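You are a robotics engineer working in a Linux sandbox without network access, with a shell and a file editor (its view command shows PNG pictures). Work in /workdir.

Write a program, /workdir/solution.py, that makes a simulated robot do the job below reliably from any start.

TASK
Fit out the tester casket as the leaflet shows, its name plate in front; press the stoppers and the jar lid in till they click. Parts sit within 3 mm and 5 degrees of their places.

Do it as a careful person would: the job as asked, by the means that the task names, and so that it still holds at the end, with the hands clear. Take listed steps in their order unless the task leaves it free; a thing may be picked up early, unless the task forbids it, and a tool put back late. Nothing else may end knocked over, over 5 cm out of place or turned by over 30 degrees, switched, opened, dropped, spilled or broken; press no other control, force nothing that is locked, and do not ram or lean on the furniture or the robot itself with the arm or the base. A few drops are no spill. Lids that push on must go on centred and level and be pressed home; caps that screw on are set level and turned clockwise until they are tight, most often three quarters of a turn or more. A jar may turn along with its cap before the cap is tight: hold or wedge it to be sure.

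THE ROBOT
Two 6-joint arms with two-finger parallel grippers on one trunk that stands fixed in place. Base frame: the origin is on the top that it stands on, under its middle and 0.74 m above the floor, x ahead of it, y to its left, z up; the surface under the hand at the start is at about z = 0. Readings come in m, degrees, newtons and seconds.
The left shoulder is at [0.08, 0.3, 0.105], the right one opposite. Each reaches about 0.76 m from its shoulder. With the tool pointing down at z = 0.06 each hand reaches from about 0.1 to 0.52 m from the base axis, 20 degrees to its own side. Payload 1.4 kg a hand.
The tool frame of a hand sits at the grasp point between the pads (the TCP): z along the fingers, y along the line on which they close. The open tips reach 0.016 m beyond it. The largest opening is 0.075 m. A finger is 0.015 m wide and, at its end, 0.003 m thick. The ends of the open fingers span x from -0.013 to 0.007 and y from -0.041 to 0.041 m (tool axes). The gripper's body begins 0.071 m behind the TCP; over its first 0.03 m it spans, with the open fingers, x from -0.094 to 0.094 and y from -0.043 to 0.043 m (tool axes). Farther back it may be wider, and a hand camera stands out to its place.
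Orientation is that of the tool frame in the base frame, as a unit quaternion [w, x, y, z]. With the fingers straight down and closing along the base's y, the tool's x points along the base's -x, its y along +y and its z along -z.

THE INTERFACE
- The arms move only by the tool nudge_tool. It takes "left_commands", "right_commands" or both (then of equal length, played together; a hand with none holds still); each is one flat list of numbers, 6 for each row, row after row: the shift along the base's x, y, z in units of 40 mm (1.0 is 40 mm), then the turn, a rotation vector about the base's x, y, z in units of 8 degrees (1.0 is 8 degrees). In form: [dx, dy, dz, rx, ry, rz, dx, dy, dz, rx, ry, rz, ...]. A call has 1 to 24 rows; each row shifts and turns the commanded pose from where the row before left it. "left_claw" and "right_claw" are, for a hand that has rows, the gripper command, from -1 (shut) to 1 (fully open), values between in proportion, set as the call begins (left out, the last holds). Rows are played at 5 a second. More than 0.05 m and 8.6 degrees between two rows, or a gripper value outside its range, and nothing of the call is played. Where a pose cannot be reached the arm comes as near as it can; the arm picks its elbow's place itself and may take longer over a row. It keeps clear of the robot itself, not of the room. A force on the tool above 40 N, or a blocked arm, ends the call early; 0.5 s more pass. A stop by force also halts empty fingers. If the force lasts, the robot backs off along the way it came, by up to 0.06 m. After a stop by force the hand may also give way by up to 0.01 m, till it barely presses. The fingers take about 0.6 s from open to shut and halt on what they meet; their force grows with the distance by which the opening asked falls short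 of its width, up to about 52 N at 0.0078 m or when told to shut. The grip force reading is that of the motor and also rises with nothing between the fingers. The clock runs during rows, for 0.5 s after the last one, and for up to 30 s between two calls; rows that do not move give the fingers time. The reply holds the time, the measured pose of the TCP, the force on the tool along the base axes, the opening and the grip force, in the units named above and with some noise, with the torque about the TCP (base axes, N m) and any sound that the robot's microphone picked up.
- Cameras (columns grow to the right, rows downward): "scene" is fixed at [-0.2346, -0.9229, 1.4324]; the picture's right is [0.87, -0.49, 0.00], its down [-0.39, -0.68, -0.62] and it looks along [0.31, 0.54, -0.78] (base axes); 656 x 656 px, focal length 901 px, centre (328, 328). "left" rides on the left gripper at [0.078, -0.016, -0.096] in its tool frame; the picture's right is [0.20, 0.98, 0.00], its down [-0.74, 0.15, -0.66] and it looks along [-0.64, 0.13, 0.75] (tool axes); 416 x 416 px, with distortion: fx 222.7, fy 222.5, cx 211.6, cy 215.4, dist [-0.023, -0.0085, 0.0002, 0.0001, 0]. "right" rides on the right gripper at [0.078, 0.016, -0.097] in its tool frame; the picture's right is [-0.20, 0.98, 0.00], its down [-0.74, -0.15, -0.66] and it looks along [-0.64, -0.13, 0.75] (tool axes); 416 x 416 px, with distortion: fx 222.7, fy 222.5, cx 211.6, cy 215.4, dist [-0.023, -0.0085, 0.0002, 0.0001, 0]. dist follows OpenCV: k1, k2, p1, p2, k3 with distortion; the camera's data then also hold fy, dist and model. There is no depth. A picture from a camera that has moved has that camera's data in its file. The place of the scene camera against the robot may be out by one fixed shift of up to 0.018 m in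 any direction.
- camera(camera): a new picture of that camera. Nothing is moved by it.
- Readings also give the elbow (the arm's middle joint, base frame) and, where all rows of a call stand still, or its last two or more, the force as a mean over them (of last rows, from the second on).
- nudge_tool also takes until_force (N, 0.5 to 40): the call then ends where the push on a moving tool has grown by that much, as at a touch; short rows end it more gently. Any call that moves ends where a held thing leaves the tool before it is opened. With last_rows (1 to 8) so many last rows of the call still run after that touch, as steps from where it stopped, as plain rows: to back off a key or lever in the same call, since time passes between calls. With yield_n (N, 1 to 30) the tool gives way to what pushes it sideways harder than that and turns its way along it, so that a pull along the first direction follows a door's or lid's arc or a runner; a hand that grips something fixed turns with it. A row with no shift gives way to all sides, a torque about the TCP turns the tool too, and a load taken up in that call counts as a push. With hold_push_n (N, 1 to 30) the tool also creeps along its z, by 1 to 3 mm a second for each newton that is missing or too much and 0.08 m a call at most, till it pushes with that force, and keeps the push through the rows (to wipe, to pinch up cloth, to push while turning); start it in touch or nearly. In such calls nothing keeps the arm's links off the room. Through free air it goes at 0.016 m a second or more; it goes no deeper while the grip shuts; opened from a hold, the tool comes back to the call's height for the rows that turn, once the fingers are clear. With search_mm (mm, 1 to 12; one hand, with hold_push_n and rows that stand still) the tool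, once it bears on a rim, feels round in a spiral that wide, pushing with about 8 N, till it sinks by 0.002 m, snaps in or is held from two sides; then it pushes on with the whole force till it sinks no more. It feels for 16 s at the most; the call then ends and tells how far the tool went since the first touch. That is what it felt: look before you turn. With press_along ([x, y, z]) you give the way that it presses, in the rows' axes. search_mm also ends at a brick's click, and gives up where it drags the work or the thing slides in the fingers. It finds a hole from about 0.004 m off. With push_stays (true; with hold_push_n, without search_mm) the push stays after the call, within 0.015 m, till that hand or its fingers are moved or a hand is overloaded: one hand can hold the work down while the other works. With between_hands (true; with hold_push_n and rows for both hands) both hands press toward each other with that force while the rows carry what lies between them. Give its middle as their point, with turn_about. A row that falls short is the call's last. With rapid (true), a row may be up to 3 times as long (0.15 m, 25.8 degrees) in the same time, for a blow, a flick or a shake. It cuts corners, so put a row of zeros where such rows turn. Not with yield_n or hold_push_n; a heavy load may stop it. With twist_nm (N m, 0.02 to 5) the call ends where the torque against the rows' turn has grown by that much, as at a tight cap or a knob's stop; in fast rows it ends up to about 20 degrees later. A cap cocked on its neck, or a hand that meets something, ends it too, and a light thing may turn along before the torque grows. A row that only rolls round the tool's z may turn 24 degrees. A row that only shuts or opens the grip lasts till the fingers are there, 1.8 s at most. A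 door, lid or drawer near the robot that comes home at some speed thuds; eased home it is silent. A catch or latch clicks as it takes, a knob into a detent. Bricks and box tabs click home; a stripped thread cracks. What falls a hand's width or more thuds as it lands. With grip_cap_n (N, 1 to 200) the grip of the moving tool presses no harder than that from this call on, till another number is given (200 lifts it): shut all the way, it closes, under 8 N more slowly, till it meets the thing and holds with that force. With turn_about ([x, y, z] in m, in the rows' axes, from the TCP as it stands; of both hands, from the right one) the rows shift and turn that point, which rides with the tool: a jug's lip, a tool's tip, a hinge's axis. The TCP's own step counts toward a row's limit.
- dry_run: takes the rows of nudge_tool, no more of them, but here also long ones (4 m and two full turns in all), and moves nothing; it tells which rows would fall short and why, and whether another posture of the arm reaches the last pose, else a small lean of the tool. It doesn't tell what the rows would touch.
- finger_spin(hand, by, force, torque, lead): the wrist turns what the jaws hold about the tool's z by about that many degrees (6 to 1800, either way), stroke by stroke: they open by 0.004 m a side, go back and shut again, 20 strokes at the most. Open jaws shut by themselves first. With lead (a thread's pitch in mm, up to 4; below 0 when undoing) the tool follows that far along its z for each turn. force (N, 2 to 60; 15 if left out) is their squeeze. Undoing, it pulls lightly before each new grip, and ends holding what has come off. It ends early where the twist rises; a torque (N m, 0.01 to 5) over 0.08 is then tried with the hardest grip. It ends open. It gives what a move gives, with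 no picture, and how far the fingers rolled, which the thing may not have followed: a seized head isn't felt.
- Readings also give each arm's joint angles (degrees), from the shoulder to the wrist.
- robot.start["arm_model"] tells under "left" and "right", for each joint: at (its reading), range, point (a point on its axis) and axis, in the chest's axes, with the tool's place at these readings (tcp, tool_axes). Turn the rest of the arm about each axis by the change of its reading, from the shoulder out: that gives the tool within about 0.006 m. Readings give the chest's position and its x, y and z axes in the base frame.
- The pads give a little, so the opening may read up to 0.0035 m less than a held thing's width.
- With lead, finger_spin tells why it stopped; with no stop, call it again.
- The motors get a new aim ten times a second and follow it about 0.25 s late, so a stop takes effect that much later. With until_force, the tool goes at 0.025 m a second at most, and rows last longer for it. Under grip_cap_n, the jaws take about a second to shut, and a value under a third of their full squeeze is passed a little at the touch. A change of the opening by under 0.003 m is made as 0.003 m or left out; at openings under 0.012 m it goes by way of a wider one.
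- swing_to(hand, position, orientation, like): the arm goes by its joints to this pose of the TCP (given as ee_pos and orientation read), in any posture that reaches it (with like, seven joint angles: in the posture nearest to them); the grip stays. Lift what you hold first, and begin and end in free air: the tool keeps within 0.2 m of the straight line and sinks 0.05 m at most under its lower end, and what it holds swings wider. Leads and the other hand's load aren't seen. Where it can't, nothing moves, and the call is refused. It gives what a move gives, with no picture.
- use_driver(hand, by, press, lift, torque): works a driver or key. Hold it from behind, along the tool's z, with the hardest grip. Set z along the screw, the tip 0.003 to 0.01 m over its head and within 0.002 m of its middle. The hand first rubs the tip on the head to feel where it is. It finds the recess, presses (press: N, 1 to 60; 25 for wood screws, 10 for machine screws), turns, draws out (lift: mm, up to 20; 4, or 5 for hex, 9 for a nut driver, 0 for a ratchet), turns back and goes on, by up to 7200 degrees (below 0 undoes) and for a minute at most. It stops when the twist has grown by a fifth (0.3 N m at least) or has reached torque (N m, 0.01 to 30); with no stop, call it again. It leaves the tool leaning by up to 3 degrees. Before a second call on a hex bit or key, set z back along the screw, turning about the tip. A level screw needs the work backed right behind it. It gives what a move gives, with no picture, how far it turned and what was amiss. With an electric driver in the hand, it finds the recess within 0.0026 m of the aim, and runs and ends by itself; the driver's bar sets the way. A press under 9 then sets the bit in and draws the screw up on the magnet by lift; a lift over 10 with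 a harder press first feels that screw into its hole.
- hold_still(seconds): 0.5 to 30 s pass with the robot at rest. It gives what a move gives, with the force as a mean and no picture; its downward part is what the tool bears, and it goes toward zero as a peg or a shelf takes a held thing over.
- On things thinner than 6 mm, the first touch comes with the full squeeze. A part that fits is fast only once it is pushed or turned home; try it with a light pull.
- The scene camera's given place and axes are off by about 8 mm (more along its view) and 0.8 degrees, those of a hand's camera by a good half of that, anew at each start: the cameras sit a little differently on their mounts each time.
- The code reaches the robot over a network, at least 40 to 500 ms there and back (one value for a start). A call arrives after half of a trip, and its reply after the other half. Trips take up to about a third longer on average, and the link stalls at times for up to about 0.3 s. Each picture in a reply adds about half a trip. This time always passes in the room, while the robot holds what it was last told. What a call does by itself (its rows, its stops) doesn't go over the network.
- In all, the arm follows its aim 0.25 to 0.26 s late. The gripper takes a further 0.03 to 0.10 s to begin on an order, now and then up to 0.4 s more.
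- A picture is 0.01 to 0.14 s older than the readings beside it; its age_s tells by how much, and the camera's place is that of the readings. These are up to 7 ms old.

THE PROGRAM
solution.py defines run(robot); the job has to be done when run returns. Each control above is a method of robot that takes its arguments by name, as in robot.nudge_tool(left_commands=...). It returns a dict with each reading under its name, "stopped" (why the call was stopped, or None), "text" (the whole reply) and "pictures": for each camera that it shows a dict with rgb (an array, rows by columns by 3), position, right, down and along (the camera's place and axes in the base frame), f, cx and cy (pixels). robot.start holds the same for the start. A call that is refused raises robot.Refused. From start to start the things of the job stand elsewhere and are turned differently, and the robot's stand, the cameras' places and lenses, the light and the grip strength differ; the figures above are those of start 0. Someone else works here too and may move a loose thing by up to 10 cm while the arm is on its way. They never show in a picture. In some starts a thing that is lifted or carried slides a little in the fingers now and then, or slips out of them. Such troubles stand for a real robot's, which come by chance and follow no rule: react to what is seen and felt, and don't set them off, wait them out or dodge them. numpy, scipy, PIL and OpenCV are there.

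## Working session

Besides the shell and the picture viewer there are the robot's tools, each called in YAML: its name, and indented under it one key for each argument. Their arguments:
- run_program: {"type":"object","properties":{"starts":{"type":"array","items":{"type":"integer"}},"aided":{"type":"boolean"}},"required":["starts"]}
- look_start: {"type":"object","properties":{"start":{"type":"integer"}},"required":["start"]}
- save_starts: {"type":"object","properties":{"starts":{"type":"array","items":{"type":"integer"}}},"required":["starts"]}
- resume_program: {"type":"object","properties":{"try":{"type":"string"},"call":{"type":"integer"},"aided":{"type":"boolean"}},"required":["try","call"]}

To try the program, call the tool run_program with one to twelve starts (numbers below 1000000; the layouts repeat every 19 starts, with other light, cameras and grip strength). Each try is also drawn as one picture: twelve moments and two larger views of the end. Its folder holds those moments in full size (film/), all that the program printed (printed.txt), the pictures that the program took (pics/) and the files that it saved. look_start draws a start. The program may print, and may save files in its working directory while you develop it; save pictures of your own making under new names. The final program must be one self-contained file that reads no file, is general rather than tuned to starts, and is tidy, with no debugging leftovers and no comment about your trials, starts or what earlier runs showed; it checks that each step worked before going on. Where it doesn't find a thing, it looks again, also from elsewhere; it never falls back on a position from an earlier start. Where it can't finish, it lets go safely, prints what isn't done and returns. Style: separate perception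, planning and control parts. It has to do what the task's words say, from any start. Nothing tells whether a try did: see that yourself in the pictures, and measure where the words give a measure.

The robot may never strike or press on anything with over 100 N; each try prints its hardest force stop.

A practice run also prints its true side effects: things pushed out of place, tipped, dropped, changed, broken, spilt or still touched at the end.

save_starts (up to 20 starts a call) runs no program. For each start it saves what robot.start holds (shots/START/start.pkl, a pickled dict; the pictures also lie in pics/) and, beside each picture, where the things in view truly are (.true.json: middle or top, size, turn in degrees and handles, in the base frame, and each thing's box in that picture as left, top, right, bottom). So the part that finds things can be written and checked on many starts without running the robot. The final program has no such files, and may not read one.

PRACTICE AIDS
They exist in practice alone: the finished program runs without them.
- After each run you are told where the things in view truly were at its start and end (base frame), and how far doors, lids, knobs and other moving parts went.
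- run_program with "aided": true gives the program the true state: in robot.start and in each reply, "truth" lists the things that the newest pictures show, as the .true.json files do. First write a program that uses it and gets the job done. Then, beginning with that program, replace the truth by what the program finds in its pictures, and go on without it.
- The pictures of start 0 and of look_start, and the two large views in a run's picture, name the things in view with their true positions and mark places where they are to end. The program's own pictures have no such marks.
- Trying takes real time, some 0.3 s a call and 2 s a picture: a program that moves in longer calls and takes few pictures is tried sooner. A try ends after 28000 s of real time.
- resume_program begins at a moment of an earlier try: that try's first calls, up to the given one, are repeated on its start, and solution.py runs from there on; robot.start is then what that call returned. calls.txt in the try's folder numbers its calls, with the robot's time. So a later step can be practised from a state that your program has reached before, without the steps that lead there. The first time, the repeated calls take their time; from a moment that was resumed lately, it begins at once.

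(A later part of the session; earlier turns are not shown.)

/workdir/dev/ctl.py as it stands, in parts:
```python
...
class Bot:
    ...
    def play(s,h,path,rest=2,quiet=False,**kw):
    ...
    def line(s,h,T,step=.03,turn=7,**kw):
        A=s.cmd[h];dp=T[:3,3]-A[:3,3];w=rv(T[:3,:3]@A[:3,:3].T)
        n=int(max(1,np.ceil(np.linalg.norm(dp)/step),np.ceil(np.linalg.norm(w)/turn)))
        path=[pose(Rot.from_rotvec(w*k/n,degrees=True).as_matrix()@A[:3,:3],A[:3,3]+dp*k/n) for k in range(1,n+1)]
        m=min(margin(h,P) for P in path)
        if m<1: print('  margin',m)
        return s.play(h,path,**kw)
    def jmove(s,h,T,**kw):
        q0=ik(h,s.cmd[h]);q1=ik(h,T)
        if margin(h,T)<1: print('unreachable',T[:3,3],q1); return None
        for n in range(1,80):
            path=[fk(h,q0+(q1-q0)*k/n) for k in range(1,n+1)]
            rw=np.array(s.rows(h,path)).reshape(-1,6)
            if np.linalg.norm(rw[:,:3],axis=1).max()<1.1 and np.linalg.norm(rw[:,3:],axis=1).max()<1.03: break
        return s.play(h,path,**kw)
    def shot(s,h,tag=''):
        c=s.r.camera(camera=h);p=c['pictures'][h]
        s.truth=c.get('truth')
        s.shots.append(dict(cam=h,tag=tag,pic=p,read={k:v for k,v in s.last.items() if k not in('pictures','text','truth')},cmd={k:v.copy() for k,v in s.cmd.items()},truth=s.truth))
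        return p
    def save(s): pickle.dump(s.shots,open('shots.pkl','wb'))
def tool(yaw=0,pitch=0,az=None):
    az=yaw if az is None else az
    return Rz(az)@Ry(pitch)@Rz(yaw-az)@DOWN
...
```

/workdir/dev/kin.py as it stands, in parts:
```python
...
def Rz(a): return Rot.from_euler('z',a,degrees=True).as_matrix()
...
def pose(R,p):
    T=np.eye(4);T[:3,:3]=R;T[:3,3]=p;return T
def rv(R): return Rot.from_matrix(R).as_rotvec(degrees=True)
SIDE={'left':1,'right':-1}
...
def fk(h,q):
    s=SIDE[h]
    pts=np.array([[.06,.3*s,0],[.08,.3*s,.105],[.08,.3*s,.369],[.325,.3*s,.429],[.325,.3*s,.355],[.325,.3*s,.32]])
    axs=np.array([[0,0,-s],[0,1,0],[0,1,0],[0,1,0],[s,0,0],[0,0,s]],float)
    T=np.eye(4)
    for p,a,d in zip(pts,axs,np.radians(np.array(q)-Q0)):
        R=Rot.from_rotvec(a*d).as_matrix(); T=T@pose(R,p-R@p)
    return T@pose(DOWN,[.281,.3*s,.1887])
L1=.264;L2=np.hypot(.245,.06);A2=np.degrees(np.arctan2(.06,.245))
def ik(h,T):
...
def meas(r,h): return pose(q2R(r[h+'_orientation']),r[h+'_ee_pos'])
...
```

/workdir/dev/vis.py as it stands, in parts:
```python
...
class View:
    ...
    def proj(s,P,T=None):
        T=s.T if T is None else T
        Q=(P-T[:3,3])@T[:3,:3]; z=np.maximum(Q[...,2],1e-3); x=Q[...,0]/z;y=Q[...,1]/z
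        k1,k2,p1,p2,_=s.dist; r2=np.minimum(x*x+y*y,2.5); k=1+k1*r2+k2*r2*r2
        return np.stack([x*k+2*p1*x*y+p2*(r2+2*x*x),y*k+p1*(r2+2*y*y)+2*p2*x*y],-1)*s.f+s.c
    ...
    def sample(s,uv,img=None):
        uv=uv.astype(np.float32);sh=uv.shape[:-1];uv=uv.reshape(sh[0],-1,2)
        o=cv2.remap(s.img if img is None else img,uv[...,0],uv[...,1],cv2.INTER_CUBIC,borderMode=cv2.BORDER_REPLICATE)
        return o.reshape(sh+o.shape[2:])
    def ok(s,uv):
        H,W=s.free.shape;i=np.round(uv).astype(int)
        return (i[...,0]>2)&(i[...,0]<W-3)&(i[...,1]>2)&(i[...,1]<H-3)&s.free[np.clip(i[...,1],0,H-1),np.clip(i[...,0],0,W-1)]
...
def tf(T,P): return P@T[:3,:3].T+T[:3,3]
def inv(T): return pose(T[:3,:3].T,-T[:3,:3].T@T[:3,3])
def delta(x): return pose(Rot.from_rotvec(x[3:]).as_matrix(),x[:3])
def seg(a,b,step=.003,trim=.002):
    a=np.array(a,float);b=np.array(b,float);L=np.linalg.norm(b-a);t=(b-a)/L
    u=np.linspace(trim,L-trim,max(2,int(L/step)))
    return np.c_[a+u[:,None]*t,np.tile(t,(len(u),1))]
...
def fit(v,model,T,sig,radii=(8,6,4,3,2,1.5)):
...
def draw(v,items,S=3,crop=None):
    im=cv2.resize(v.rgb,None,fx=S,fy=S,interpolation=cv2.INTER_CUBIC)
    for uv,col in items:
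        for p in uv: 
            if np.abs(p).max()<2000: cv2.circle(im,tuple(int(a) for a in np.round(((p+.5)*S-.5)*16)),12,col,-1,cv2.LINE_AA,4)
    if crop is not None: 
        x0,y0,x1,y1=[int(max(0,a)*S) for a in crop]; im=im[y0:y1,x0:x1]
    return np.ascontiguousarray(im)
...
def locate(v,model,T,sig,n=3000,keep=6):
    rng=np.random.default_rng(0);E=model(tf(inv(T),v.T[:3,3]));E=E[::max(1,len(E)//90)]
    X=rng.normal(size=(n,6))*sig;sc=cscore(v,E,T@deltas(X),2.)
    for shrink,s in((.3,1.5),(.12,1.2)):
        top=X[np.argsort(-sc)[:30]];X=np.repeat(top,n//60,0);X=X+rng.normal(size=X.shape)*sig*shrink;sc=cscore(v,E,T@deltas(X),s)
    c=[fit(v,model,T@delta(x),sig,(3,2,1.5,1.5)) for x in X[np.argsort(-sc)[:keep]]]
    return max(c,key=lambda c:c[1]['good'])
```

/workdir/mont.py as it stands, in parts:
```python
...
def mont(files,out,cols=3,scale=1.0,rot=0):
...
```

```bash
cd /workdir/dev; cat >> vis.py <<'EOF'
def casket(c,a=.093,b=.051,ai=.082,bi=.040,h=.041):
    E=[]
    for sx,sy in((1,1),(-1,1),(-1,-1),(1,-1)):
        nx,ny=-sy,sx
        E.append(seg([a*sx,b*sy,h],[a*nx,b*ny,h]));E.append(seg([ai*sx,bi*sy,h],[ai*nx,bi*ny,h]))
    for s in(1,-1):
        if c[0]*s>a+.02:E.append(seg([a*s,-b,0],[a*s,b,0]))
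        if c[1]*s>b+.02:E.append(seg([-a,b*s,0],[a,b*s,0]))
        for t in(1,-1):
            if (c[0]*s>a)!=(c[1]*t>b):E.append(seg([a*s,b*t,0],[a*s,b*t,h]))
    return np.vstack(E)
def fmask(S):
    allv=np.stack([s['pic']['rgb'] for s in S]).astype(float)
    return ndi.binary_dilation(ndi.binary_opening((np.percentile(allv.max(3),85,axis=0)<125)&(np.percentile(np.ptp(allv,axis=3),85,axis=0)<22),iterations=2),iterations=3)
EOF
cat > t2.py <<'EOF'
from vis import *
import pickle,sys
out={}
for run in('005_start1','005_start7'):
  A=pickle.load(open(f'/workdir/runs/{run}/shots.pkl','rb'))
  t=[t for t in A[0]['truth'] if 'casket' in t['name']][0];C=pose(Rz(t['yaw']),t['centre'][:2]+[0])
  for h in SIDE:
    S=[s for s in A if s['tag']=='casket' and s['cam']==h];fm=fmask(S);res=[]
    for s in S:
        v=View(s['pic']);v.free=~fm
        T,i=locate(v,casket,C,np.array([.01,.01,.01,.04,.04,.04]),n=6000)
        res.append(dict(s=s,Tc=C@inv(T)@v.T,i=i,C=C,T=T))
    out[run,h]=res
    print(run,h,np.round([r['i']['good'] for r in res],2))
pickle.dump(out,open('/workdir/v/res.pkl','wb'))
EOF
time python3 t2.py
cat > t3.py <<'EOF'
from vis import *
import pickle
from scipy.optimize import least_squares
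out=pickle.load(open('/workdir/v/res.pkl','rb'))
def grav(h,q):
    # unit gravity levers: potential derivatives of elbow, wrist, hand heights
    def z(q):
        T=fk(h,q);a=np.radians(q[1]);b=np.radians(q[1]+q[2]-A2)
        e=L1*np.cos(a);w=e+L2*np.cos(b)
        return 9.81*(1.3*e+1.0*w+1.0*(T[:3,3]+T[:3,:3]@[-.04,0,-.125])[2])
    return np.array([(z(q+.01*d)-z(q))/np.radians(.01) for d in np.eye(6)])
for key,res in out.items():
    h=key[1];R=[r for r in res if r['i']['good']>.55]
    X0=np.mean([inv(meas(r['s']['read'],h))@View(r['s']['pic']).T for r in R],0);X0[:3,:3]=Rot.from_matrix(X0[:3,:3]).as_matrix()
    D=[]
    for r in R:
        v=View(r['s']['pic']);q=ik(h,meas(r['s']['read'],h));k=abs(r['i']['e'])<1
        D.append((v,q,grav(h,q),np.clip(ik(h,r['s']['cmd'][h])-q,-.4,.4)/.4,r['i']['E'][k][::2],r['i']['m'][k][::2],r['i']['n'][k][::2],r))
    C=R[0]['C']
    for name,use in(('off',0),('off+grav',1),('off+grav+back',2),('all+gain',3),('all+gain+sin',4)):
        def cam(x,d):
            v,q,g,b=d[:4]
            dq=x[:6]-(use>0)*x[12:18]*g+(use>1)*x[18:24]*b+(use>2)*x[27:33]*np.radians(q-[0,20,90,60,90,0])+(use>3)*x[33:39]*np.radians(q-[0,20,90,60,90,0])**2
            return fk(h,q+dq)@X0@delta(x[6:12]*.001)
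        def f(x):
            Cc=C@delta(np.array([x[24]*1e-3,x[25]*1e-3,0,0,0,np.radians(x[26])]))
            return np.concatenate([((d[0].proj(tf(Cc,d[4][:,:3]),cam(x,d))-d[5])*d[6]).sum(1) for d in D]+[x[:12]*.02,x[12:24]*.1,x[24:27]*3,x[27:]*.1])
        o=least_squares(f,np.zeros(39),loss='soft_l1',f_scale=.4,max_nfev=15);x=o.x
        Cc=C@delta(np.array([x[24]*1e-3,x[25]*1e-3,0,0,0,np.radians(x[26])]))
        E=np.array([(lambda M:np.r_[(tf(M,np.array([0,0,.041]))-[0,0,.041])*1e3,rv(M[:3,:3])])(inv(Cc)@cam(x,d)@inv(d[7]['Tc'])@C) for d in D])
        print(key,name,len(D),'rms %.3f'%np.sqrt(np.mean(np.minimum(o.fun**2,4))),'med abs',np.round(np.median(abs(E),0)*1.48,2))
        if use in(2,4): print('    off',x[:6].round(1),'cam',x[6:12].round(1),'g',x[12:18].round(2),'b',x[18:24].round(2),'gain',x[27:].round(1))
EOF
time python3 t3.py
```

```text
005_start1 left [0.93 0.75 0.95 0.83 0.89 0.92 0.9  0.82 0.88 0.81 0.8  0.9  0.86 0.77 0.83 0.77 0.84 0.84 0.92 0.89 0.82 0.97 0.8  0.8  0.86 0.93 0.91 0.95 0.88 0.86]
005_start1 right [0.85 0.89 0.83 0.89 0.88 0.9  0.89 0.77 0.75 0.77 0.84 0.8  0.96 0.81 0.88 0.96 0.86 0.84 0.86 0.78 0.93 0.92 0.8  0.85 0.84 0.86 0.77 0.74 0.84 0.78]
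005_start7 left [0.85 0.86 0.82 0.78 0.81 0.88 0.85 0.78 0.85 0.81 0.84 0.86 0.88 0.84 0.85 0.79 0.79 0.8  0.79 0.67 0.77 0.75 0.8  0.8  0.86 0.91 0.88 0.87 0.82 0.78]
005_start7 right [0.82 0.84 0.87 0.81 0.81 0.82 0.81 0.77 0.83 0.82 0.78 0.86 0.97 0.9  0.95 0.81 0.96 0.89 0.84 0.87 0.77 0.86 0.87 0.76 0.84 0.88 0.88 0.81 0.8  0.9 ]
('005_start1', 'left') off 30 rms 0.725 med abs [0.45 0.68 0.54 1.48 0.38 0.19]
('005_start1', 'left') off+grav 30 rms 0.670 med abs [0.42 0.62 0.49 1.1  0.42 0.14]
('005_start1', 'left') off+grav+back 30 rms 0.575 med abs [0.37 0.59 0.67 1.25 0.52 0.23]
    off [-2.8 -0.1  0.7  2.7 -0.7  3.5] cam [-3.8  2.8 -1.2  8.4  9.2  8.3] g [ 0.    0.04  0.04  0.62  1.81 -3.92] b [-0.11 -0.07 -0.04 -0.03  0.04 -0.12] gain [0. 0. 0. 0. 0. 0. 0. 0. 0. 0. 0. 0.]
('005_start1', 'left') all+gain 30 rms 0.558 med abs [0.35 0.62 0.51 1.35 0.37 0.18]
('005_start1', 'left') all+gain+sin 30 rms 0.515 med abs [0.38 0.6  0.4  1.21 0.29 0.13]
    off [-2.1 -6.4  1.1  2.1 -0.5  3.5] cam [-3.2  3.5 -1.7  9.   7.5  6.7] g [ 0.    0.8   0.02  1.27  1.08 -3.32] b [-0.11 -0.03 -0.01 -0.01  0.03 -0.13] gain [-0.5 -7.1  0.   1.5 -0.3  0.   0.3 -1.5  0.  -2.5 -0.2  0.1]
('005_start1', 'right') off 30 rms 0.719 med abs [0.78 0.79 0.86 1.79 0.54 0.25]
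('005_start1', 'right') off+grav 30 rms 0.659 med abs [0.74 0.59 0.52 1.02 0.86 0.24]
('005_start1', 'right') off+grav+back 30 rms 0.526 med abs [0.54 0.35 0.42 0.98 0.8  0.15]
    off [ 0.1 -0.3  0.  -0.   0.6 -0.5] cam [-2.5 -2.9 -5.5  0.5 -0.3  0.2] g [ 0.    0.07  0.01  0.76  0.9  -1.26] b [-0.15 -0.06 -0.   -0.01  0.02 -0.05] gain [0. 0. 0. 0. 0. 0. 0. 0. 0. 0. 0. 0.]
('005_start1', 'right') all+gain 30 rms 0.515 med abs [0.62 0.33 0.32 0.88 0.83 0.2 ]
('005_start1', 'right') all+gain+sin 30 rms 0.492 med abs [0.47 0.19 0.33 0.78 0.79 0.2 ]
    off [-0.   2.7 -1.1 -0.2  0.6 -0.6] cam [-2.3 -3.3 -5.7 -0.9 -1.1 -0.5] g [-0.   -0.34  0.25  0.79  2.29 -4.53] b [-0.15 -0.05  0.01  0.   -0.    0.02] gain [ 0.4  2.1 -0.3  0.5  0.2 -0.1 -0.2 -1.6  0.6 -1.3 -0.7  0.1]
('005_start7', 'left') off 30 rms 0.836 med abs [0.83 1.23 0.86 0.79 1.14 0.35]
('005_start7', 'left') off+grav 30 rms 0.810 med abs [0.85 1.15 1.   1.02 1.01 0.38]
('005_start7', 'left') off+grav+back 30 rms 0.671 med abs [0.42 0.65 0.72 0.84 0.86 0.26]
    off [ 1.2 -0.3 -0.7 -3.3  1.1  0.1] cam [ 0.4  0.4 -6.1 -9.4  7.2  6.3] g [ 0.    0.06  0.23 -0.02 -0.15 -0.61] b [-0.18 -0.05  0.02  0.07  0.   -0.05] gain [0. 0. 0. 0. 0. 0. 0. 0. 0. 0. 0. 0.]
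('005_start7', 'left') all+gain 30 rms 0.640 med abs [0.39 0.47 0.71 0.96 0.64 0.19]
('005_start7', 'left') all+gain+sin 30 rms 0.623 med abs [0.5  0.43 0.78 0.87 0.67 0.3 ]
    off [ 0.2 -4.1  3.  -2.   1.2  0.1] cam [  0.6  -2.6  -3.4 -10.3   7.2   6.2] g [-0.    0.53 -0.68 -0.04  0.97  3.08] b [-0.15 -0.09 -0.01  0.06  0.01 -0.1 ] gain [ 1.  -3.9  0.2 -1.2 -0.  -0.  -0.4 -0.5  0.8 -0.1 -0.5  0.1]
('005_start7', 'right') off 30 rms 0.754 med abs [1.13 0.49 0.56 0.36 0.38 0.24]
('005_start7', 'right') off+grav 30 rms 0.733 med abs [0.93 0.57 0.41 0.32 0.43 0.25]
('005_start7', 'right') off+grav+back 30 rms 0.576 med abs [0.54 0.6  0.37 0.49 0.49 0.09]
    off [ 0.1 -0.9 -0.6  1.4  0.3 -4.1] cam [-4.2 -3.2  7.3 -1.3 -0.2 -0.1] g [  0.     0.06   0.23   0.63   1.62 -10.3 ] b [-0.21 -0.02 -0.    0.01  0.   -0.08] gain [0. 0. 0. 0. 0. 0. 0. 0. 0. 0. 0. 0.]
('005_start7', 'right') all+gain 30 rms 0.560 med abs [0.57 0.54 0.38 0.52 0.47 0.14]
('005_start7', 'right') all+gain+sin 30 rms 0.539 med abs [0.47 0.45 0.36 0.4  0.31 0.1 ]
    off [-0.2  1.  -1.8  1.6  0.4 -4. ] cam [-4.1 -3.5  6.7 -3.8 -1.  -0.4] g [  0.    -0.1    0.32   0.64   2.6  -13.71] b [-0.22 -0.02 -0.02 -0.01 -0.01 -0.06] gain [ 1.   1.6  0.3  0.3  0.5 -0.1 -0.7  0.8 -0.6 -0.2 -0.4 -0. ]
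real	1m9.736s
user	1m5.076s
sys	0m4.678s

real	0m47.711s
user	1m12.850s
sys	0m0.299s
```

```bash
cd /workdir/dev; export OMP_NUM_THREADS=1 OPENBLAS_NUM_THREADS=1; cat > t4.py <<'EOF'
from vis import *
import pickle,vis
out=pickle.load(open('/workdir/v/res.pkl','rb'))
def classify(E):
    P=E[:,:3];top=P[:,2]>.0409;bot=P[:,2]<1e-4
    inner=top&(abs(P[:,0])<.0825)&(abs(P[:,1])<.0405)
    ex=abs(E[:,4])>.9;ey=abs(E[:,3])>.9;ez=abs(E[:,5])>.9
    D=np.zeros((len(E),3,7));sx=np.sign(P[:,0]);sy=np.sign(P[:,1])
    D[:,0,0]=sx*((top&~inner&ex)|ez)*0;D[:,1,1]=sy*((top&~inner&ey)|ez)
    D[:,0,2]=sx*(inner&ex);D[:,1,3]=sy*(inner&ey);D[:,0,4]=sx*(bot&ex);D[:,1,5]=sy*(bot&ey);D[:,2,6]=bot*1.
    return D
for gam in('log',1,2.2):
 for key,res in out.items():
    H=np.zeros((11,11));g_=np.zeros(11);ss=[];ee=[]
    fm=fmask([r['s'] for r in res])
    for r in res:
        v=View(r['s']['pic']);v.free=~fm
        if gam!='log': v.img=cv2.GaussianBlur(((v.rgb.astype(np.float32)/100)**gam),(0,0),.5)*(1 if gam==1 else 2)
        T,i=fit(v,casket,r['T'],np.array([.01]*3+[.05]*3),(1.5,1.5))
        E,m,n=i['E'],i['m'],i['n'];D=classify(E);f0=v.f.copy();c0=v.c.copy();d0=v.dist.copy()
        def f(x):
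            v.f=f0*(1+x[13]);v.c=c0+x[14:16]*1e3;v.dist=d0+[x[16],0,0,0,0]
            return ((v.proj(tf(T@delta(x[:6]),E[:,:3]+D@x[6:13]))-m)*n).sum(1)
        e=f(np.zeros(17));J=np.stack([(f(1e-6*d)-e)/1e-6 for d in np.eye(17)],1);w=1/(1+(e/.6)**2)**2
        A=J.T@(J*w[:,None]);b=J.T@(w*e);K=A[6:,:6]@np.linalg.inv(A[:6,:6])
        H+=A[6:,6:]-K@A[:6,6:];g_+=b[6:]-K@b[:6];ss.append(i['rms']);ee.append(i['good'])
    H+=np.eye(11)*1
    x=-np.linalg.solve(H,g_);x2=-np.linalg.solve(H[:7,:7],g_[:7])
    print(gam,key,'rms %.3f good %.3f'%(np.mean(ss),np.mean(ee)),(x2*1e3).round(2)[1:],'|',(x*1e3).round(1)[1:])
EOF
time python3 t4.py
```

```text
log ('005_start1', 'left') rms 0.305 good 0.859 [-0.05  0.09 -0.03  0.01 -0.03  0.47] | [-0.1  0.1 -0.  -0.1 -0.1  0.5 -0.  -0.4  1.3 -0.9]
log ('005_start1', 'right') rms 0.317 good 0.841 [-0.02 -0.   -0.1   0.11 -0.02  0.48] | [-0.  -0.  -0.1  0.1 -0.   0.5 -0.8  0.   0.8 -2.3]
log ('005_start7', 'left') rms 0.355 good 0.815 [-0.13 -0.06 -0.19 -0.04 -0.05  0.51] | [-0.1 -0.1 -0.2 -0.1 -0.   0.6 -0.8 -0.4  1.  -1.2]
log ('005_start7', 'right') rms 0.318 good 0.842 [-0.07 -0.01 -0.11  0.14 -0.04  0.74] | [-0.1 -0.  -0.1  0.1 -0.1  0.8  2.8  0.4  0.7  0.5]
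1 ('005_start1', 'left') rms 0.303 good 0.865 [-0.04  0.16  0.04 -0.   -0.08  0.36] | [-0.1  0.2  0.  -0.1 -0.1  0.4  1.4 -0.4  1.3 -0.1]
1 ('005_start1', 'right') rms 0.299 good 0.857 [ 0.    0.06  0.01  0.05 -0.06  0.33] | [ 0.   0.1  0.   0.  -0.1  0.4  0.9  0.2  0.8 -0.7]
1 ('005_start7', 'left') rms 0.330 good 0.845 [-0.13  0.02 -0.08 -0.15 -0.15  0.24] | [-0.1  0.  -0.1 -0.2 -0.1  0.3  0.6 -0.4  0.9  0.3]
1 ('005_start7', 'right') rms 0.307 good 0.859 [-0.07  0.08 -0.02  0.09 -0.11  0.44] | [-0.1  0.1 -0.   0.  -0.1  0.5  3.7  0.3  0.6  1.6]
2.2 ('005_start1', 'left') rms 0.330 good 0.847 [-0.05  0.24  0.13 -0.04 -0.12  0.15] | [-0.1  0.2  0.1 -0.2 -0.2  0.1  3.8 -0.4  1.4  0.4]
2.2 ('005_start1', 'right') rms 0.314 good 0.858 [ 0.02  0.15  0.16 -0.07 -0.14 -0.01] | [ 0.   0.2  0.2 -0.1 -0.2  0.   3.7  0.2  0.8  1.7]
2.2 ('005_start7', 'left') rms 0.350 good 0.836 [-0.11  0.11  0.09 -0.3  -0.26 -0.13] | [-0.1  0.1  0.1 -0.4 -0.3 -0.1  3.9 -0.3  1.1  2. ]
2.2 ('005_start7', 'right') rms 0.337 good 0.847 [-0.09  0.19  0.08  0.07 -0.2   0.13] | [-0.1  0.2  0.1  0.  -0.2  0.2  4.6  0.3  0.3  3.2]
real	0m13.581s
user	0m12.843s
sys	0m0.687s
```

```bash
cd /workdir/dev
cat > t5.py <<'EOF'
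from vis import *
import pickle
exec(open('t3.py').read().split('for key,res')[0].split("res.pkl','rb'))")[1])
W,Hh=260,170;im=np.full((Hh*4,W*6,3),255,np.uint8)
for row,(run,h) in enumerate([(r,h) for r in('005_start1','005_start7') for h in SIDE]):
    A=[s for s in pickle.load(open(f'/workdir/runs/{run}/shots.pkl','rb')) if s['cam']==h][5:]
    qc=np.array([ik(h,s['cmd'][h]) for s in A]);qm=np.array([ik(h,meas(s['read'],h)) for s in A]);G=np.array([grav(h,q) for q in qm])[1:]
    d=np.diff(qc,axis=0);e=(qm-qc)[1:]
    out=[]
    for j in range(6):
        k=abs(d[:,j])>2.5;X=np.c_[np.sign(d[k,j]),np.ones(k.sum()),G[k,j]-G[k,j].mean(),d[k,j]/30];c=np.linalg.lstsq(X,e[k,j],rcond=None)[0]
        out.append(f"j{j}: b{c[0]:.2f} c{c[1]:.2f} g{c[2]:.2f} v{c[3]:.2f} r{np.std(e[k,j]-X@c):.2f}")
        cv2.line(im,(j*W,row*Hh+85),(j*W+W-10,row*Hh+85),(200,200,200));cv2.line(im,(j*W+130,row*Hh),(j*W+130,row*Hh+160),(200,200,200))
        for a,b in zip(d[:,j],e[:,j]): cv2.circle(im,(int(j*W+130+np.arcsinh(a/2)*25),int(row*Hh+85-b*40)),2,(0,0,0),-1)
    print(run,h,' | '.join(out))
    # stiffness from wrench
    TT=[]
    for s,q in zip(A,qm):
        T=fk(h,q);J=np.array([np.r_[(fk(h,q+.01*u)[:3,3]-T[:3,3])/np.radians(.01),rv(fk(h,q+.01*u)[:3,:3]@T[:3,:3].T)/.01] for u in np.eye(6)])
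        TT.append(J@np.r_[s['read'][h+'_mean force'],s['read'][h+'_wrist_torque']])
    TT=np.array(TT)[1:];print('   K',[np.round(np.polyfit(np.radians(e[:,j]),TT[:,j],1),2) for j in range(6)])
cv2.imwrite('/workdir/v/a.png',cv2.resize(im,None,fx=.75,fy=.75,interpolation=cv2.INTER_AREA))
EOF
python3 t5.py
```

```text
005_start1 left j0: b-0.35 c-0.12 g3207156842.26 v0.19 r0.28 | j1: b-0.44 c0.05 g0.01 v-0.23 r0.23 | j2: b-0.48 c0.06 g0.73 v-0.25 r0.24 | j3: b-0.23 c0.07 g0.01 v-0.51 r0.21 | j4: b-0.49 c0.04 g-1.04 v0.02 r0.14 | j5: b-0.39 c-0.04 g13.99 v-0.09 r0.29
   K [array([23.52,  0.11]), array([-32.99,   0.06]), array([104.82,  -0.02]), array([-66.27,   0.05]), array([-2.65,  0.05]), array([ 2.85, -0.01])]
005_start1 right j0: b-0.34 c0.13 g-11868361343.94 v-0.05 r0.20 | j1: b-0.46 c0.15 g-0.03 v-0.10 r0.25 | j2: b-0.51 c-0.24 g0.50 v-0.14 r0.28 | j3: b-0.44 c0.15 g-0.88 v0.23 r0.23 | j4: b-0.54 c0.09 g-0.19 v0.03 r0.16 | j5: b-0.42 c0.09 g-5.38 v-0.03 r0.23
   K [array([29.93, -0.07]), array([-17.37,   0.09]), array([93.97,  0.35]), array([-47.75,   0.1 ]), array([-6.5,  0. ]), array([ 4.19, -0.  ])]
005_start7 left j0: b-0.25 c0.02 g4185520375.33 v-0.09 r0.14 | j1: b-0.58 c-0.06 g-0.03 v-0.15 r0.19 | j2: b-0.48 c0.26 g0.07 v-0.19 r0.29 | j3: b-0.34 c-0.13 g-0.23 v-0.28 r0.23 | j4: b-0.44 c-0.05 g-0.32 v-0.04 r0.15 | j5: b-0.44 c-0.06 g-1.22 v0.14 r0.23
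   K [array([31.29,  0.06]), array([-32.53,   0.06]), array([135.2 ,  -0.37]), array([-35.09,   0.03]), array([-4.28,  0.01]), array([5.35, 0.02])]
005_start7 right j0: b-0.24 c-0.06 g0.00 v0.11 r0.14 | j1: b-0.42 c-0.16 g-0.01 v-0.26 r0.21 | j2: b-0.22 c0.24 g0.20 v-0.54 r0.31 | j3: b-0.22 c-0.03 g0.10 v-0.50 r0.23 | j4: b-0.34 c0.05 g-1.20 v-0.04 r0.15 | j5: b-0.39 c-0.16 g4.90 v-0.08 r0.18
   K [array([10.75, -0.09]), array([-20.07,   0.07]), array([110.41,  -0.18]), array([-41.58,   0.12]), array([3.22, 0.02]), array([10.07,  0.06])]
```

View /workdir/v/a.png

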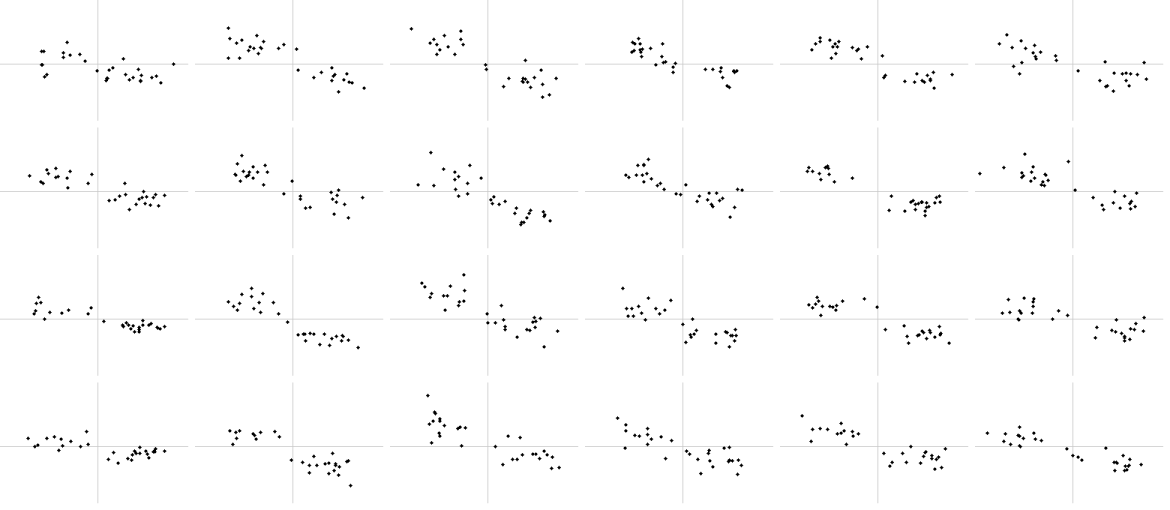

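```bash
cd /workdir; cat > solution.py <<'EOF'
import sys; sys.path.insert(0,'/workdir/dev')
from ctl import *
def run(robot):
    b=Bot(robot);h='left'
    T=pose(tool(-60),[.2,.0,.09]);q0=ik(h,T)
    b.jmove(h,pose(tool(-60),[.2,.0,.13]),quiet=True);b.jmove(h,T,quiet=True)
    def rep(tag,r,q): print(tag,np.round(q-q0,2),np.round(ik(h,meas(r,h))-q0,2),np.round((meas(r,h)[:3,3]-T[:3,3])*1e3,1))
    sg=np.array([1,1,-1,1,1,1.])
    for a in list(np.arange(0,1.3,.2))+list(np.arange(1.0,-1.3,-.2)):
        q=q0+a*sg;r=b.play(h,[fk(h,q)],rest=1,quiet=True);rep('step',r,q);b.shot(h,'step')
    r=robot.hold_still(seconds=5);rep('wait',r,q)
    for amp,n,rp in((1.2,8,1),(1.2,12,1),(1.0,6,2),(1.0,10,2),(1.5,20,1)):
      for start in(1,-1):
        b.play(h,[fk(h,q0+start*2*sg)],quiet=True)
        path=[fk(h,q0+amp*(1-k/n)*(-1)**k*sg) for k in range(n) for _ in range(rp)]+[T]
        r=b.play(h,path,rest=1,quiet=True);rep(f'dither{amp},{n},{rp}',r,q0);b.shot(h,'dither')
    b.save()
EOF
```

```text
(no output)
```

run_program:
  starts: [1]
  aided: true

```text
start 1: the program ran to its end; ended at 92 s after 71 calls; force stops 0; side effects: none; picture: runs/006_start1/film.png
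truly, at the start (base frame, m): tester casket middle [0.213, -0.003, 0.021], turned -70.0 degrees; long divider middle [0.427, -0.303, 0.022], turned -91.0 degrees; short divider middle [0.379, -0.251, 0.022], turned -91.0 degrees; short divider middle [0.378, -0.355, 0.022], turned -91.0 degrees; short divider middle [0.331, -0.302, 0.022], turned -91.0 degrees; red decanter middle [0.375, 0.001, 0.032], turned -59.0 degrees; green decanter middle [0.029, 0.096, 0.032], turned -15.0 degrees; blue decanter middle [0.157, 0.275, 0.032], turned -113.0 degrees; purple decanter middle [0.339, 0.073, 0.032], turned -56.0 degrees; yellow decanter middle [0.475, 0.265, 0.032], turned 46.0 degrees; white decanter middle [0.237, 0.279, 0.032], turned -128.0 degrees; oudh jar middle [0.405, -0.067, 0.028], turned -14.0 degrees; copper funnel middle [0.528, 0.186, 0.028], turned 101.0 degrees; decanter stopper middle [0.341, -0.113, 0.009], turned -179.0 degrees; decanter stopper middle [0.342, -0.077, 0.009], turned -126.0 degrees; decanter stopper middle [0.167, -0.346, 0.009], turned -39.0 degrees
truly, at the end (base frame, m): tester casket middle [0.208, 0.093, 0.021], turned -70.0 degrees; long divider middle [0.427, -0.303, 0.022], turned -91.0 degrees; short divider middle [0.379, -0.251, 0.022], turned -91.0 degrees; short divider middle [0.378, -0.355, 0.022], turned -91.0 degrees; short divider middle [0.331, -0.302, 0.022], turned -91.0 degrees; red decanter middle [0.375, 0.001, 0.032], turned -59.0 degrees; green decanter middle [0.029, 0.096, 0.032], turned -15.0 degrees; blue decanter middle [0.157, 0.275, 0.032], turned -113.0 degrees; purple decanter middle [0.339, 0.073, 0.032], turned -56.0 degrees; yellow decanter middle [0.475, 0.265, 0.032], turned 46.0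 degrees; white decanter middle [0.237, 0.279, 0.032], turned -128.0 degrees; oudh jar middle [0.405, -0.067, 0.028], turned -14.0 degrees; copper funnel middle [0.528, 0.186, 0.028], turned 101.0 degrees; decanter stopper middle [0.341, -0.113, 0.009], turned -179.0 degrees; decanter stopper middle [0.342, -0.077, 0.009], turned -126.0 degrees; decanter stopper middle [0.167, -0.346, 0.009], turned -39.0 degrees
-0.4  0.4  0.4  0.4] [ 0.04  0.87 -0.79  0.39  0.09  0.04] [ 0.7 -1.5 -1.6]
step [ 0.6  0.6 -0.6  0.6  0.6  0.6] [ 0.15  0.78 -0.63  0.49  0.12  0.15] [-0.3 -0.8 -1.6]
step [ 0.8  0.8 -0.8  0.8  0.8  0.8] [ 0.23  0.85 -0.73  0.59  0.21  0.13] [-0.5 -0.9 -1.5]
step [ 1.  1. -1.  1.  1.  1.] [ 0.67  0.94 -0.82  0.95  0.52  0.51] [-2.7 -0.7 -1.4]
step [ 1.2  1.2 -1.2  1.2  1.2  1.2] [ 0.77  0.83 -0.64  0.71  0.49  0.61] [-3.3 -1.2 -1.7]
step [ 1.  1. -1.  1.  1.  1.] [ 0.77  0.83 -0.66  0.73  0.49  0.61] [-3.3 -1.2 -1.6]
step [ 0.8  0.8 -0.8  0.8  0.8  0.8] [ 0.78  0.82 -0.64  0.72  0.49  0.63] [-3.4 -1.2 -1.6]
step [ 0.6  0.6 -0.6  0.6  0.6  0.6] [ 0.74  0.81 -0.66  0.66  0.55  0.58] [-2.8 -1.3 -1.5]
step [ 0.4  0.4 -0.4  0.4  0.4  0.4] [ 0.53  0.76 -0.34  0.41  0.4   0.43] [-2.2 -0.6 -2.6]
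step [ 0.2  0.2 -0.2  0.2  0.2  0.2] [ 0.47  0.7  -0.13  0.42  0.43  0.37] [-2.2  0.5 -3. ]
step [0. 0. 0. 0. 0. 0.] [ 0.3   0.73 -0.16  0.42  0.43  0.31] [-1.2  0.8 -3.1]
step [-0.2 -0.2  0.2 -0.2 -0.2 -0.2] [ 0.08  0.44 -0.02 -0.07  0.31  0.18] [ 0.4 -0.1 -2.4]
step [-0.4 -0.4  0.4 -0.4 -0.4 -0.4] [-0.26  0.35  0.1  -0.14  0.06 -0.  ] [ 1.5  0.7 -2.4]
step [-0.6 -0.6  0.6 -0.6 -0.6 -0.6] [-0.26  0.35  0.1  -0.14  0.06 -0.  ] [ 1.5  0.7 -2.4]
step [-0.8 -0.8  0.8 -0.8 -0.8 -0.8] [-0.65 -0.09  0.41 -0.57 -0.38 -0.55] [ 3.   0.8 -1.4]
step [-1. -1.  1. -1. -1. -1.] [-0.72 -0.13  0.31 -0.56 -0.57 -0.57] [ 3.1  0.4 -0.8]
step [-1.2 -1.2  1.2 -1.2 -1.2 -1.2] [-0.85 -0.12  0.38 -0.65 -0.57 -0.6 ] [ 3.8  0.7 -1.2]
wait [-1.2 -1.2  1.2 -1.2 -1.2 -1.2] [-0.88 -0.15  0.43 -0.66 -0.57 -0.62] [ 3.9  0.9 -1.2]
dither1.2,8,1 [0. 0. 0. 0. 0. 0.] [ 0.08  0.41  0.   -0.19  0.12  0.17] [ 0.1 -0.7 -2.4]
dither1.2,8,1 [0. 0. 0. 0. 0. 0.] [-0.02 -0.19  0.18 -0.09  0.06 -0.02] [0.1 0.5 0.3]
dither1.2,12,1 [0. 0. 0. 0. 0. 0.] [-0.08  0.1   0.51 -0.13  0.09  0.01] [-0.1  1.9 -2.5]
dither1.2,12,1 [0. 0. 0. 0. 0. 0.] [-0.2  -0.01  0.03 -0.11  0.06 -0.1 ] [ 1.4  0.3 -0.1]
dither1.0,6,2 [0. 0. 0. 0. 0. 0.] [-0.2  -0.14  0.12 -0.07  0.06 -0.1 ] [1.2 0.8 0.3]
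dither1.0,6,2 [0. 0. 0. 0. 0. 0.] [-0.2   0.06  0.19 -0.15 -0.06 -0.2 ] [ 0.9  0.7 -1.1]
dither1.0,10,2 [0. 0. 0. 0. 0. 0.] [-0.12 -0.19  0.22  0.09 -0.22 -0.22] [-0.4  1.3  0.3]
dither1.0,10,2 [0. 0. 0. 0. 0. 0.] [-0.21 -0.1   0.36 -0.32 -0.09 -0.21] [ 0.9  0.7 -1. ]
dither1.5,20,1 [0. 0. 0. 0. 0. 0.] [-0.1   0.15  0.11  0.15 -0.   -0.  ] [ 0.   1.3 -1.1]
dither1.5,20,1 [0. 0. 0. 0. 0. 0.] [-0.22 -0.27  0.45 -0.15 -0.16 -0.22] [ 0.3  1.6 -0.3]
```

```bash
cd /workdir/dev
cat > t6.py <<'EOF'
from vis import *
import pickle
out=pickle.load(open('/workdir/v/res.pkl','rb'))
R=[r for k in out for r in out[k]]
fms={k:fmask([r['s'] for r in out[k]]) for k in out}
def rect(P,cond):
    acc=[]
    for k in out:
      for r in out[k]:
        v=View(r['s']['pic']);c=tf(inv(r['T']),v.T[:3,3]);v.free=~fms[k]
        if not cond(c): continue
        uv=v.proj(tf(r['T'],P));im=v.sample(uv,v.rgb.astype(np.float32));im[~v.ok(uv)]=np.nan;acc.append(im/np.nanmean(im))
    return np.nanmean(acc,0),len(acc)
x=np.arange(-.1,.1,.0002);y=np.arange(.056,-.056,-.0002);X,Y=np.meshgrid(x,y)
top,n=rect(np.dstack([X,Y,X*0+.041]),lambda c:np.linalg.norm(c)<.3)
z=np.arange(.046,0,-.0002);X,Z=np.meshgrid(x,z)
wall,n2=rect(np.dstack([X,X*0+.04,Z]),lambda c:c[1]<-.08 and abs(c[0])<.1)
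front,n3=rect(np.dstack([X,X*0-.051,Z]),lambda c:c[1]<-.14)
print(n,n2,n3)
im=np.vstack([top*90,wall*130,front*100]);cv2.imwrite('/workdir/v/a.png',np.clip(np.nan_to_num(im),0,255).astype(np.uint8)[...,::-1])
p=top[np.argmin(abs(y-.042))].mean(1);print(np.c_[x*1e3,p][(abs(x)<.005)][::2].T.round(2))
p=top[:,500].mean(1);print(np.c_[y*1e3,p][(y>.038)&(y<.047)][::2].T.round(2))
EOF
python3 t6.py 2>/dev/null
```

```text
63 23 18
[[-5.   -4.6  -4.2  -3.8  -3.4  -3.   -2.6  -2.2  -1.8  -1.4  -1.   -0.6  -0.2   0.2   0.6   1.    1.4   1.8   2.2   2.6   3.    3.4   3.8   4.2   4.6 ]
 [ 1.32  1.32  1.32  1.3   1.25  1.15  1.    0.82  0.66  0.54  0.47  0.44  0.43  0.43  0.45  0.48  0.54  0.65  0.8   0.97  1.12  1.23  1.29  1.32  1.34]]
[[46.8  46.4  46.   45.6  45.2  44.8  44.4  44.   43.6  43.2  42.8  42.4  42.   41.6  41.2  40.8  40.4  40.   39.6  39.2  38.8  38.4  38.  ]
 [ 1.33  1.33  1.33  1.32  1.29  1.2   1.05  0.87  0.7   0.57  0.5   0.46  0.43  0.42  0.41  0.41  0.41  0.43  0.46  0.49  0.53  0.56  0.59]]
```

View /workdir/v/a.png

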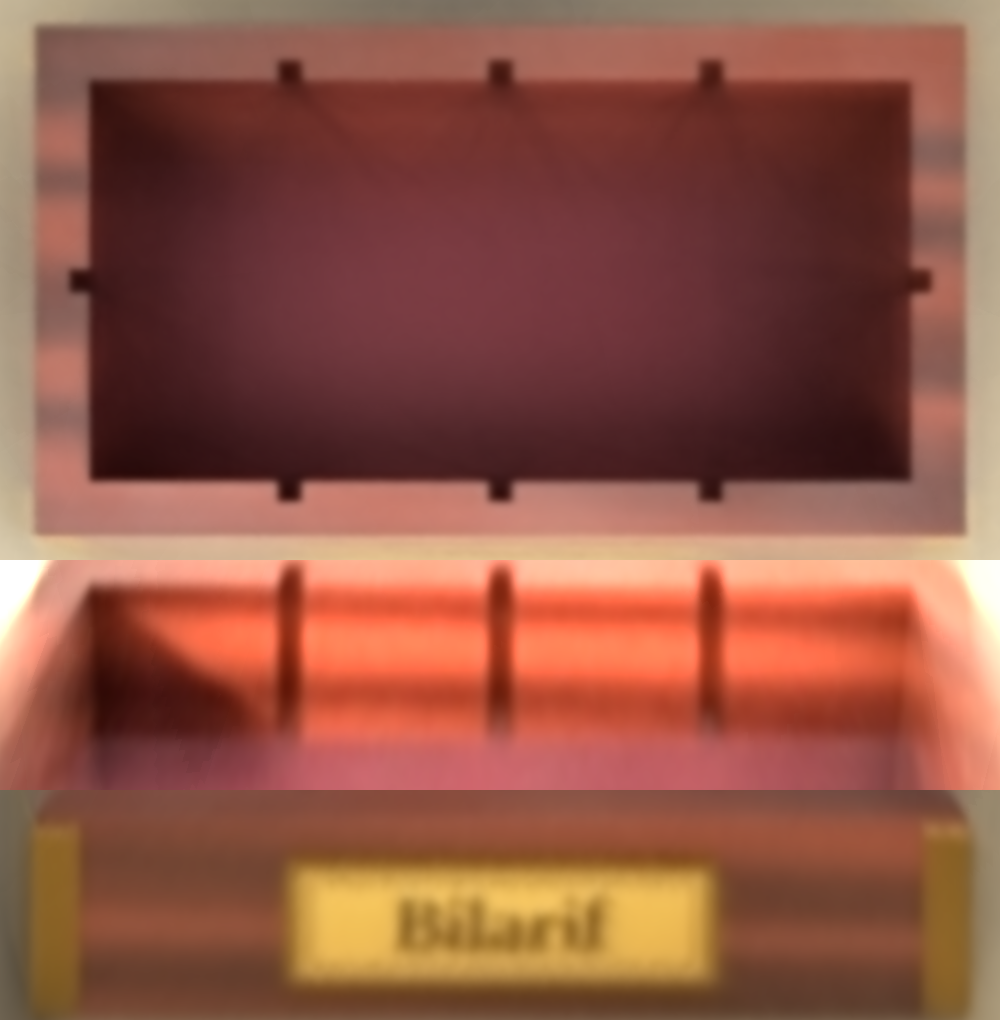

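```bash
cd /workdir/dev
cat > t7.py <<'EOF'
from vis import *
import pickle,sys
sys.path.insert(0,'/workdir');from mont import mont
A=pickle.load(open('/workdir/runs/005_start1/shots.pkl','rb'))
out=[]
for h,d in(('left',[-3.8,2.8,-1.2,8.4,9.2,8.3]),('right',[-2.5,-2.9,-5.5,0.5,-0.3,0.2])):
  S=[s for s in A if s['tag']=='finger' and s['cam']==h]
  for s in (S[0],S[3],S[4]):
    v=View(s['pic']);X=inv(meas(s['read'],h))@v.T@delta(np.array(d)*1e-3);w=s['read'][h+'_grip_width'];print(w,s['read'][h+'_grasp_force'])
    P=np.array([[x,y*w/2,z] for y in(1,-1) for x,z in((0,0),(-.013,.016),(.007,.016),(0,.016),(0.007,0),(.007,-.02),(.007,-.04))])
    v.rgb=np.clip(v.rgb*1.8,0,255).astype(np.uint8)
    out.append(draw(v,[(v.proj(P,X),(0,255,0))],2,(90,170,330,340)))
mont(out,'/workdir/v/a.png',3,1,180)
EOF
python3 t7.py
```

```text
0.075 0.1
0.019 0.1
0.0 38.6
0.075 0.0
0.019 0.0
0.0 38.5
```

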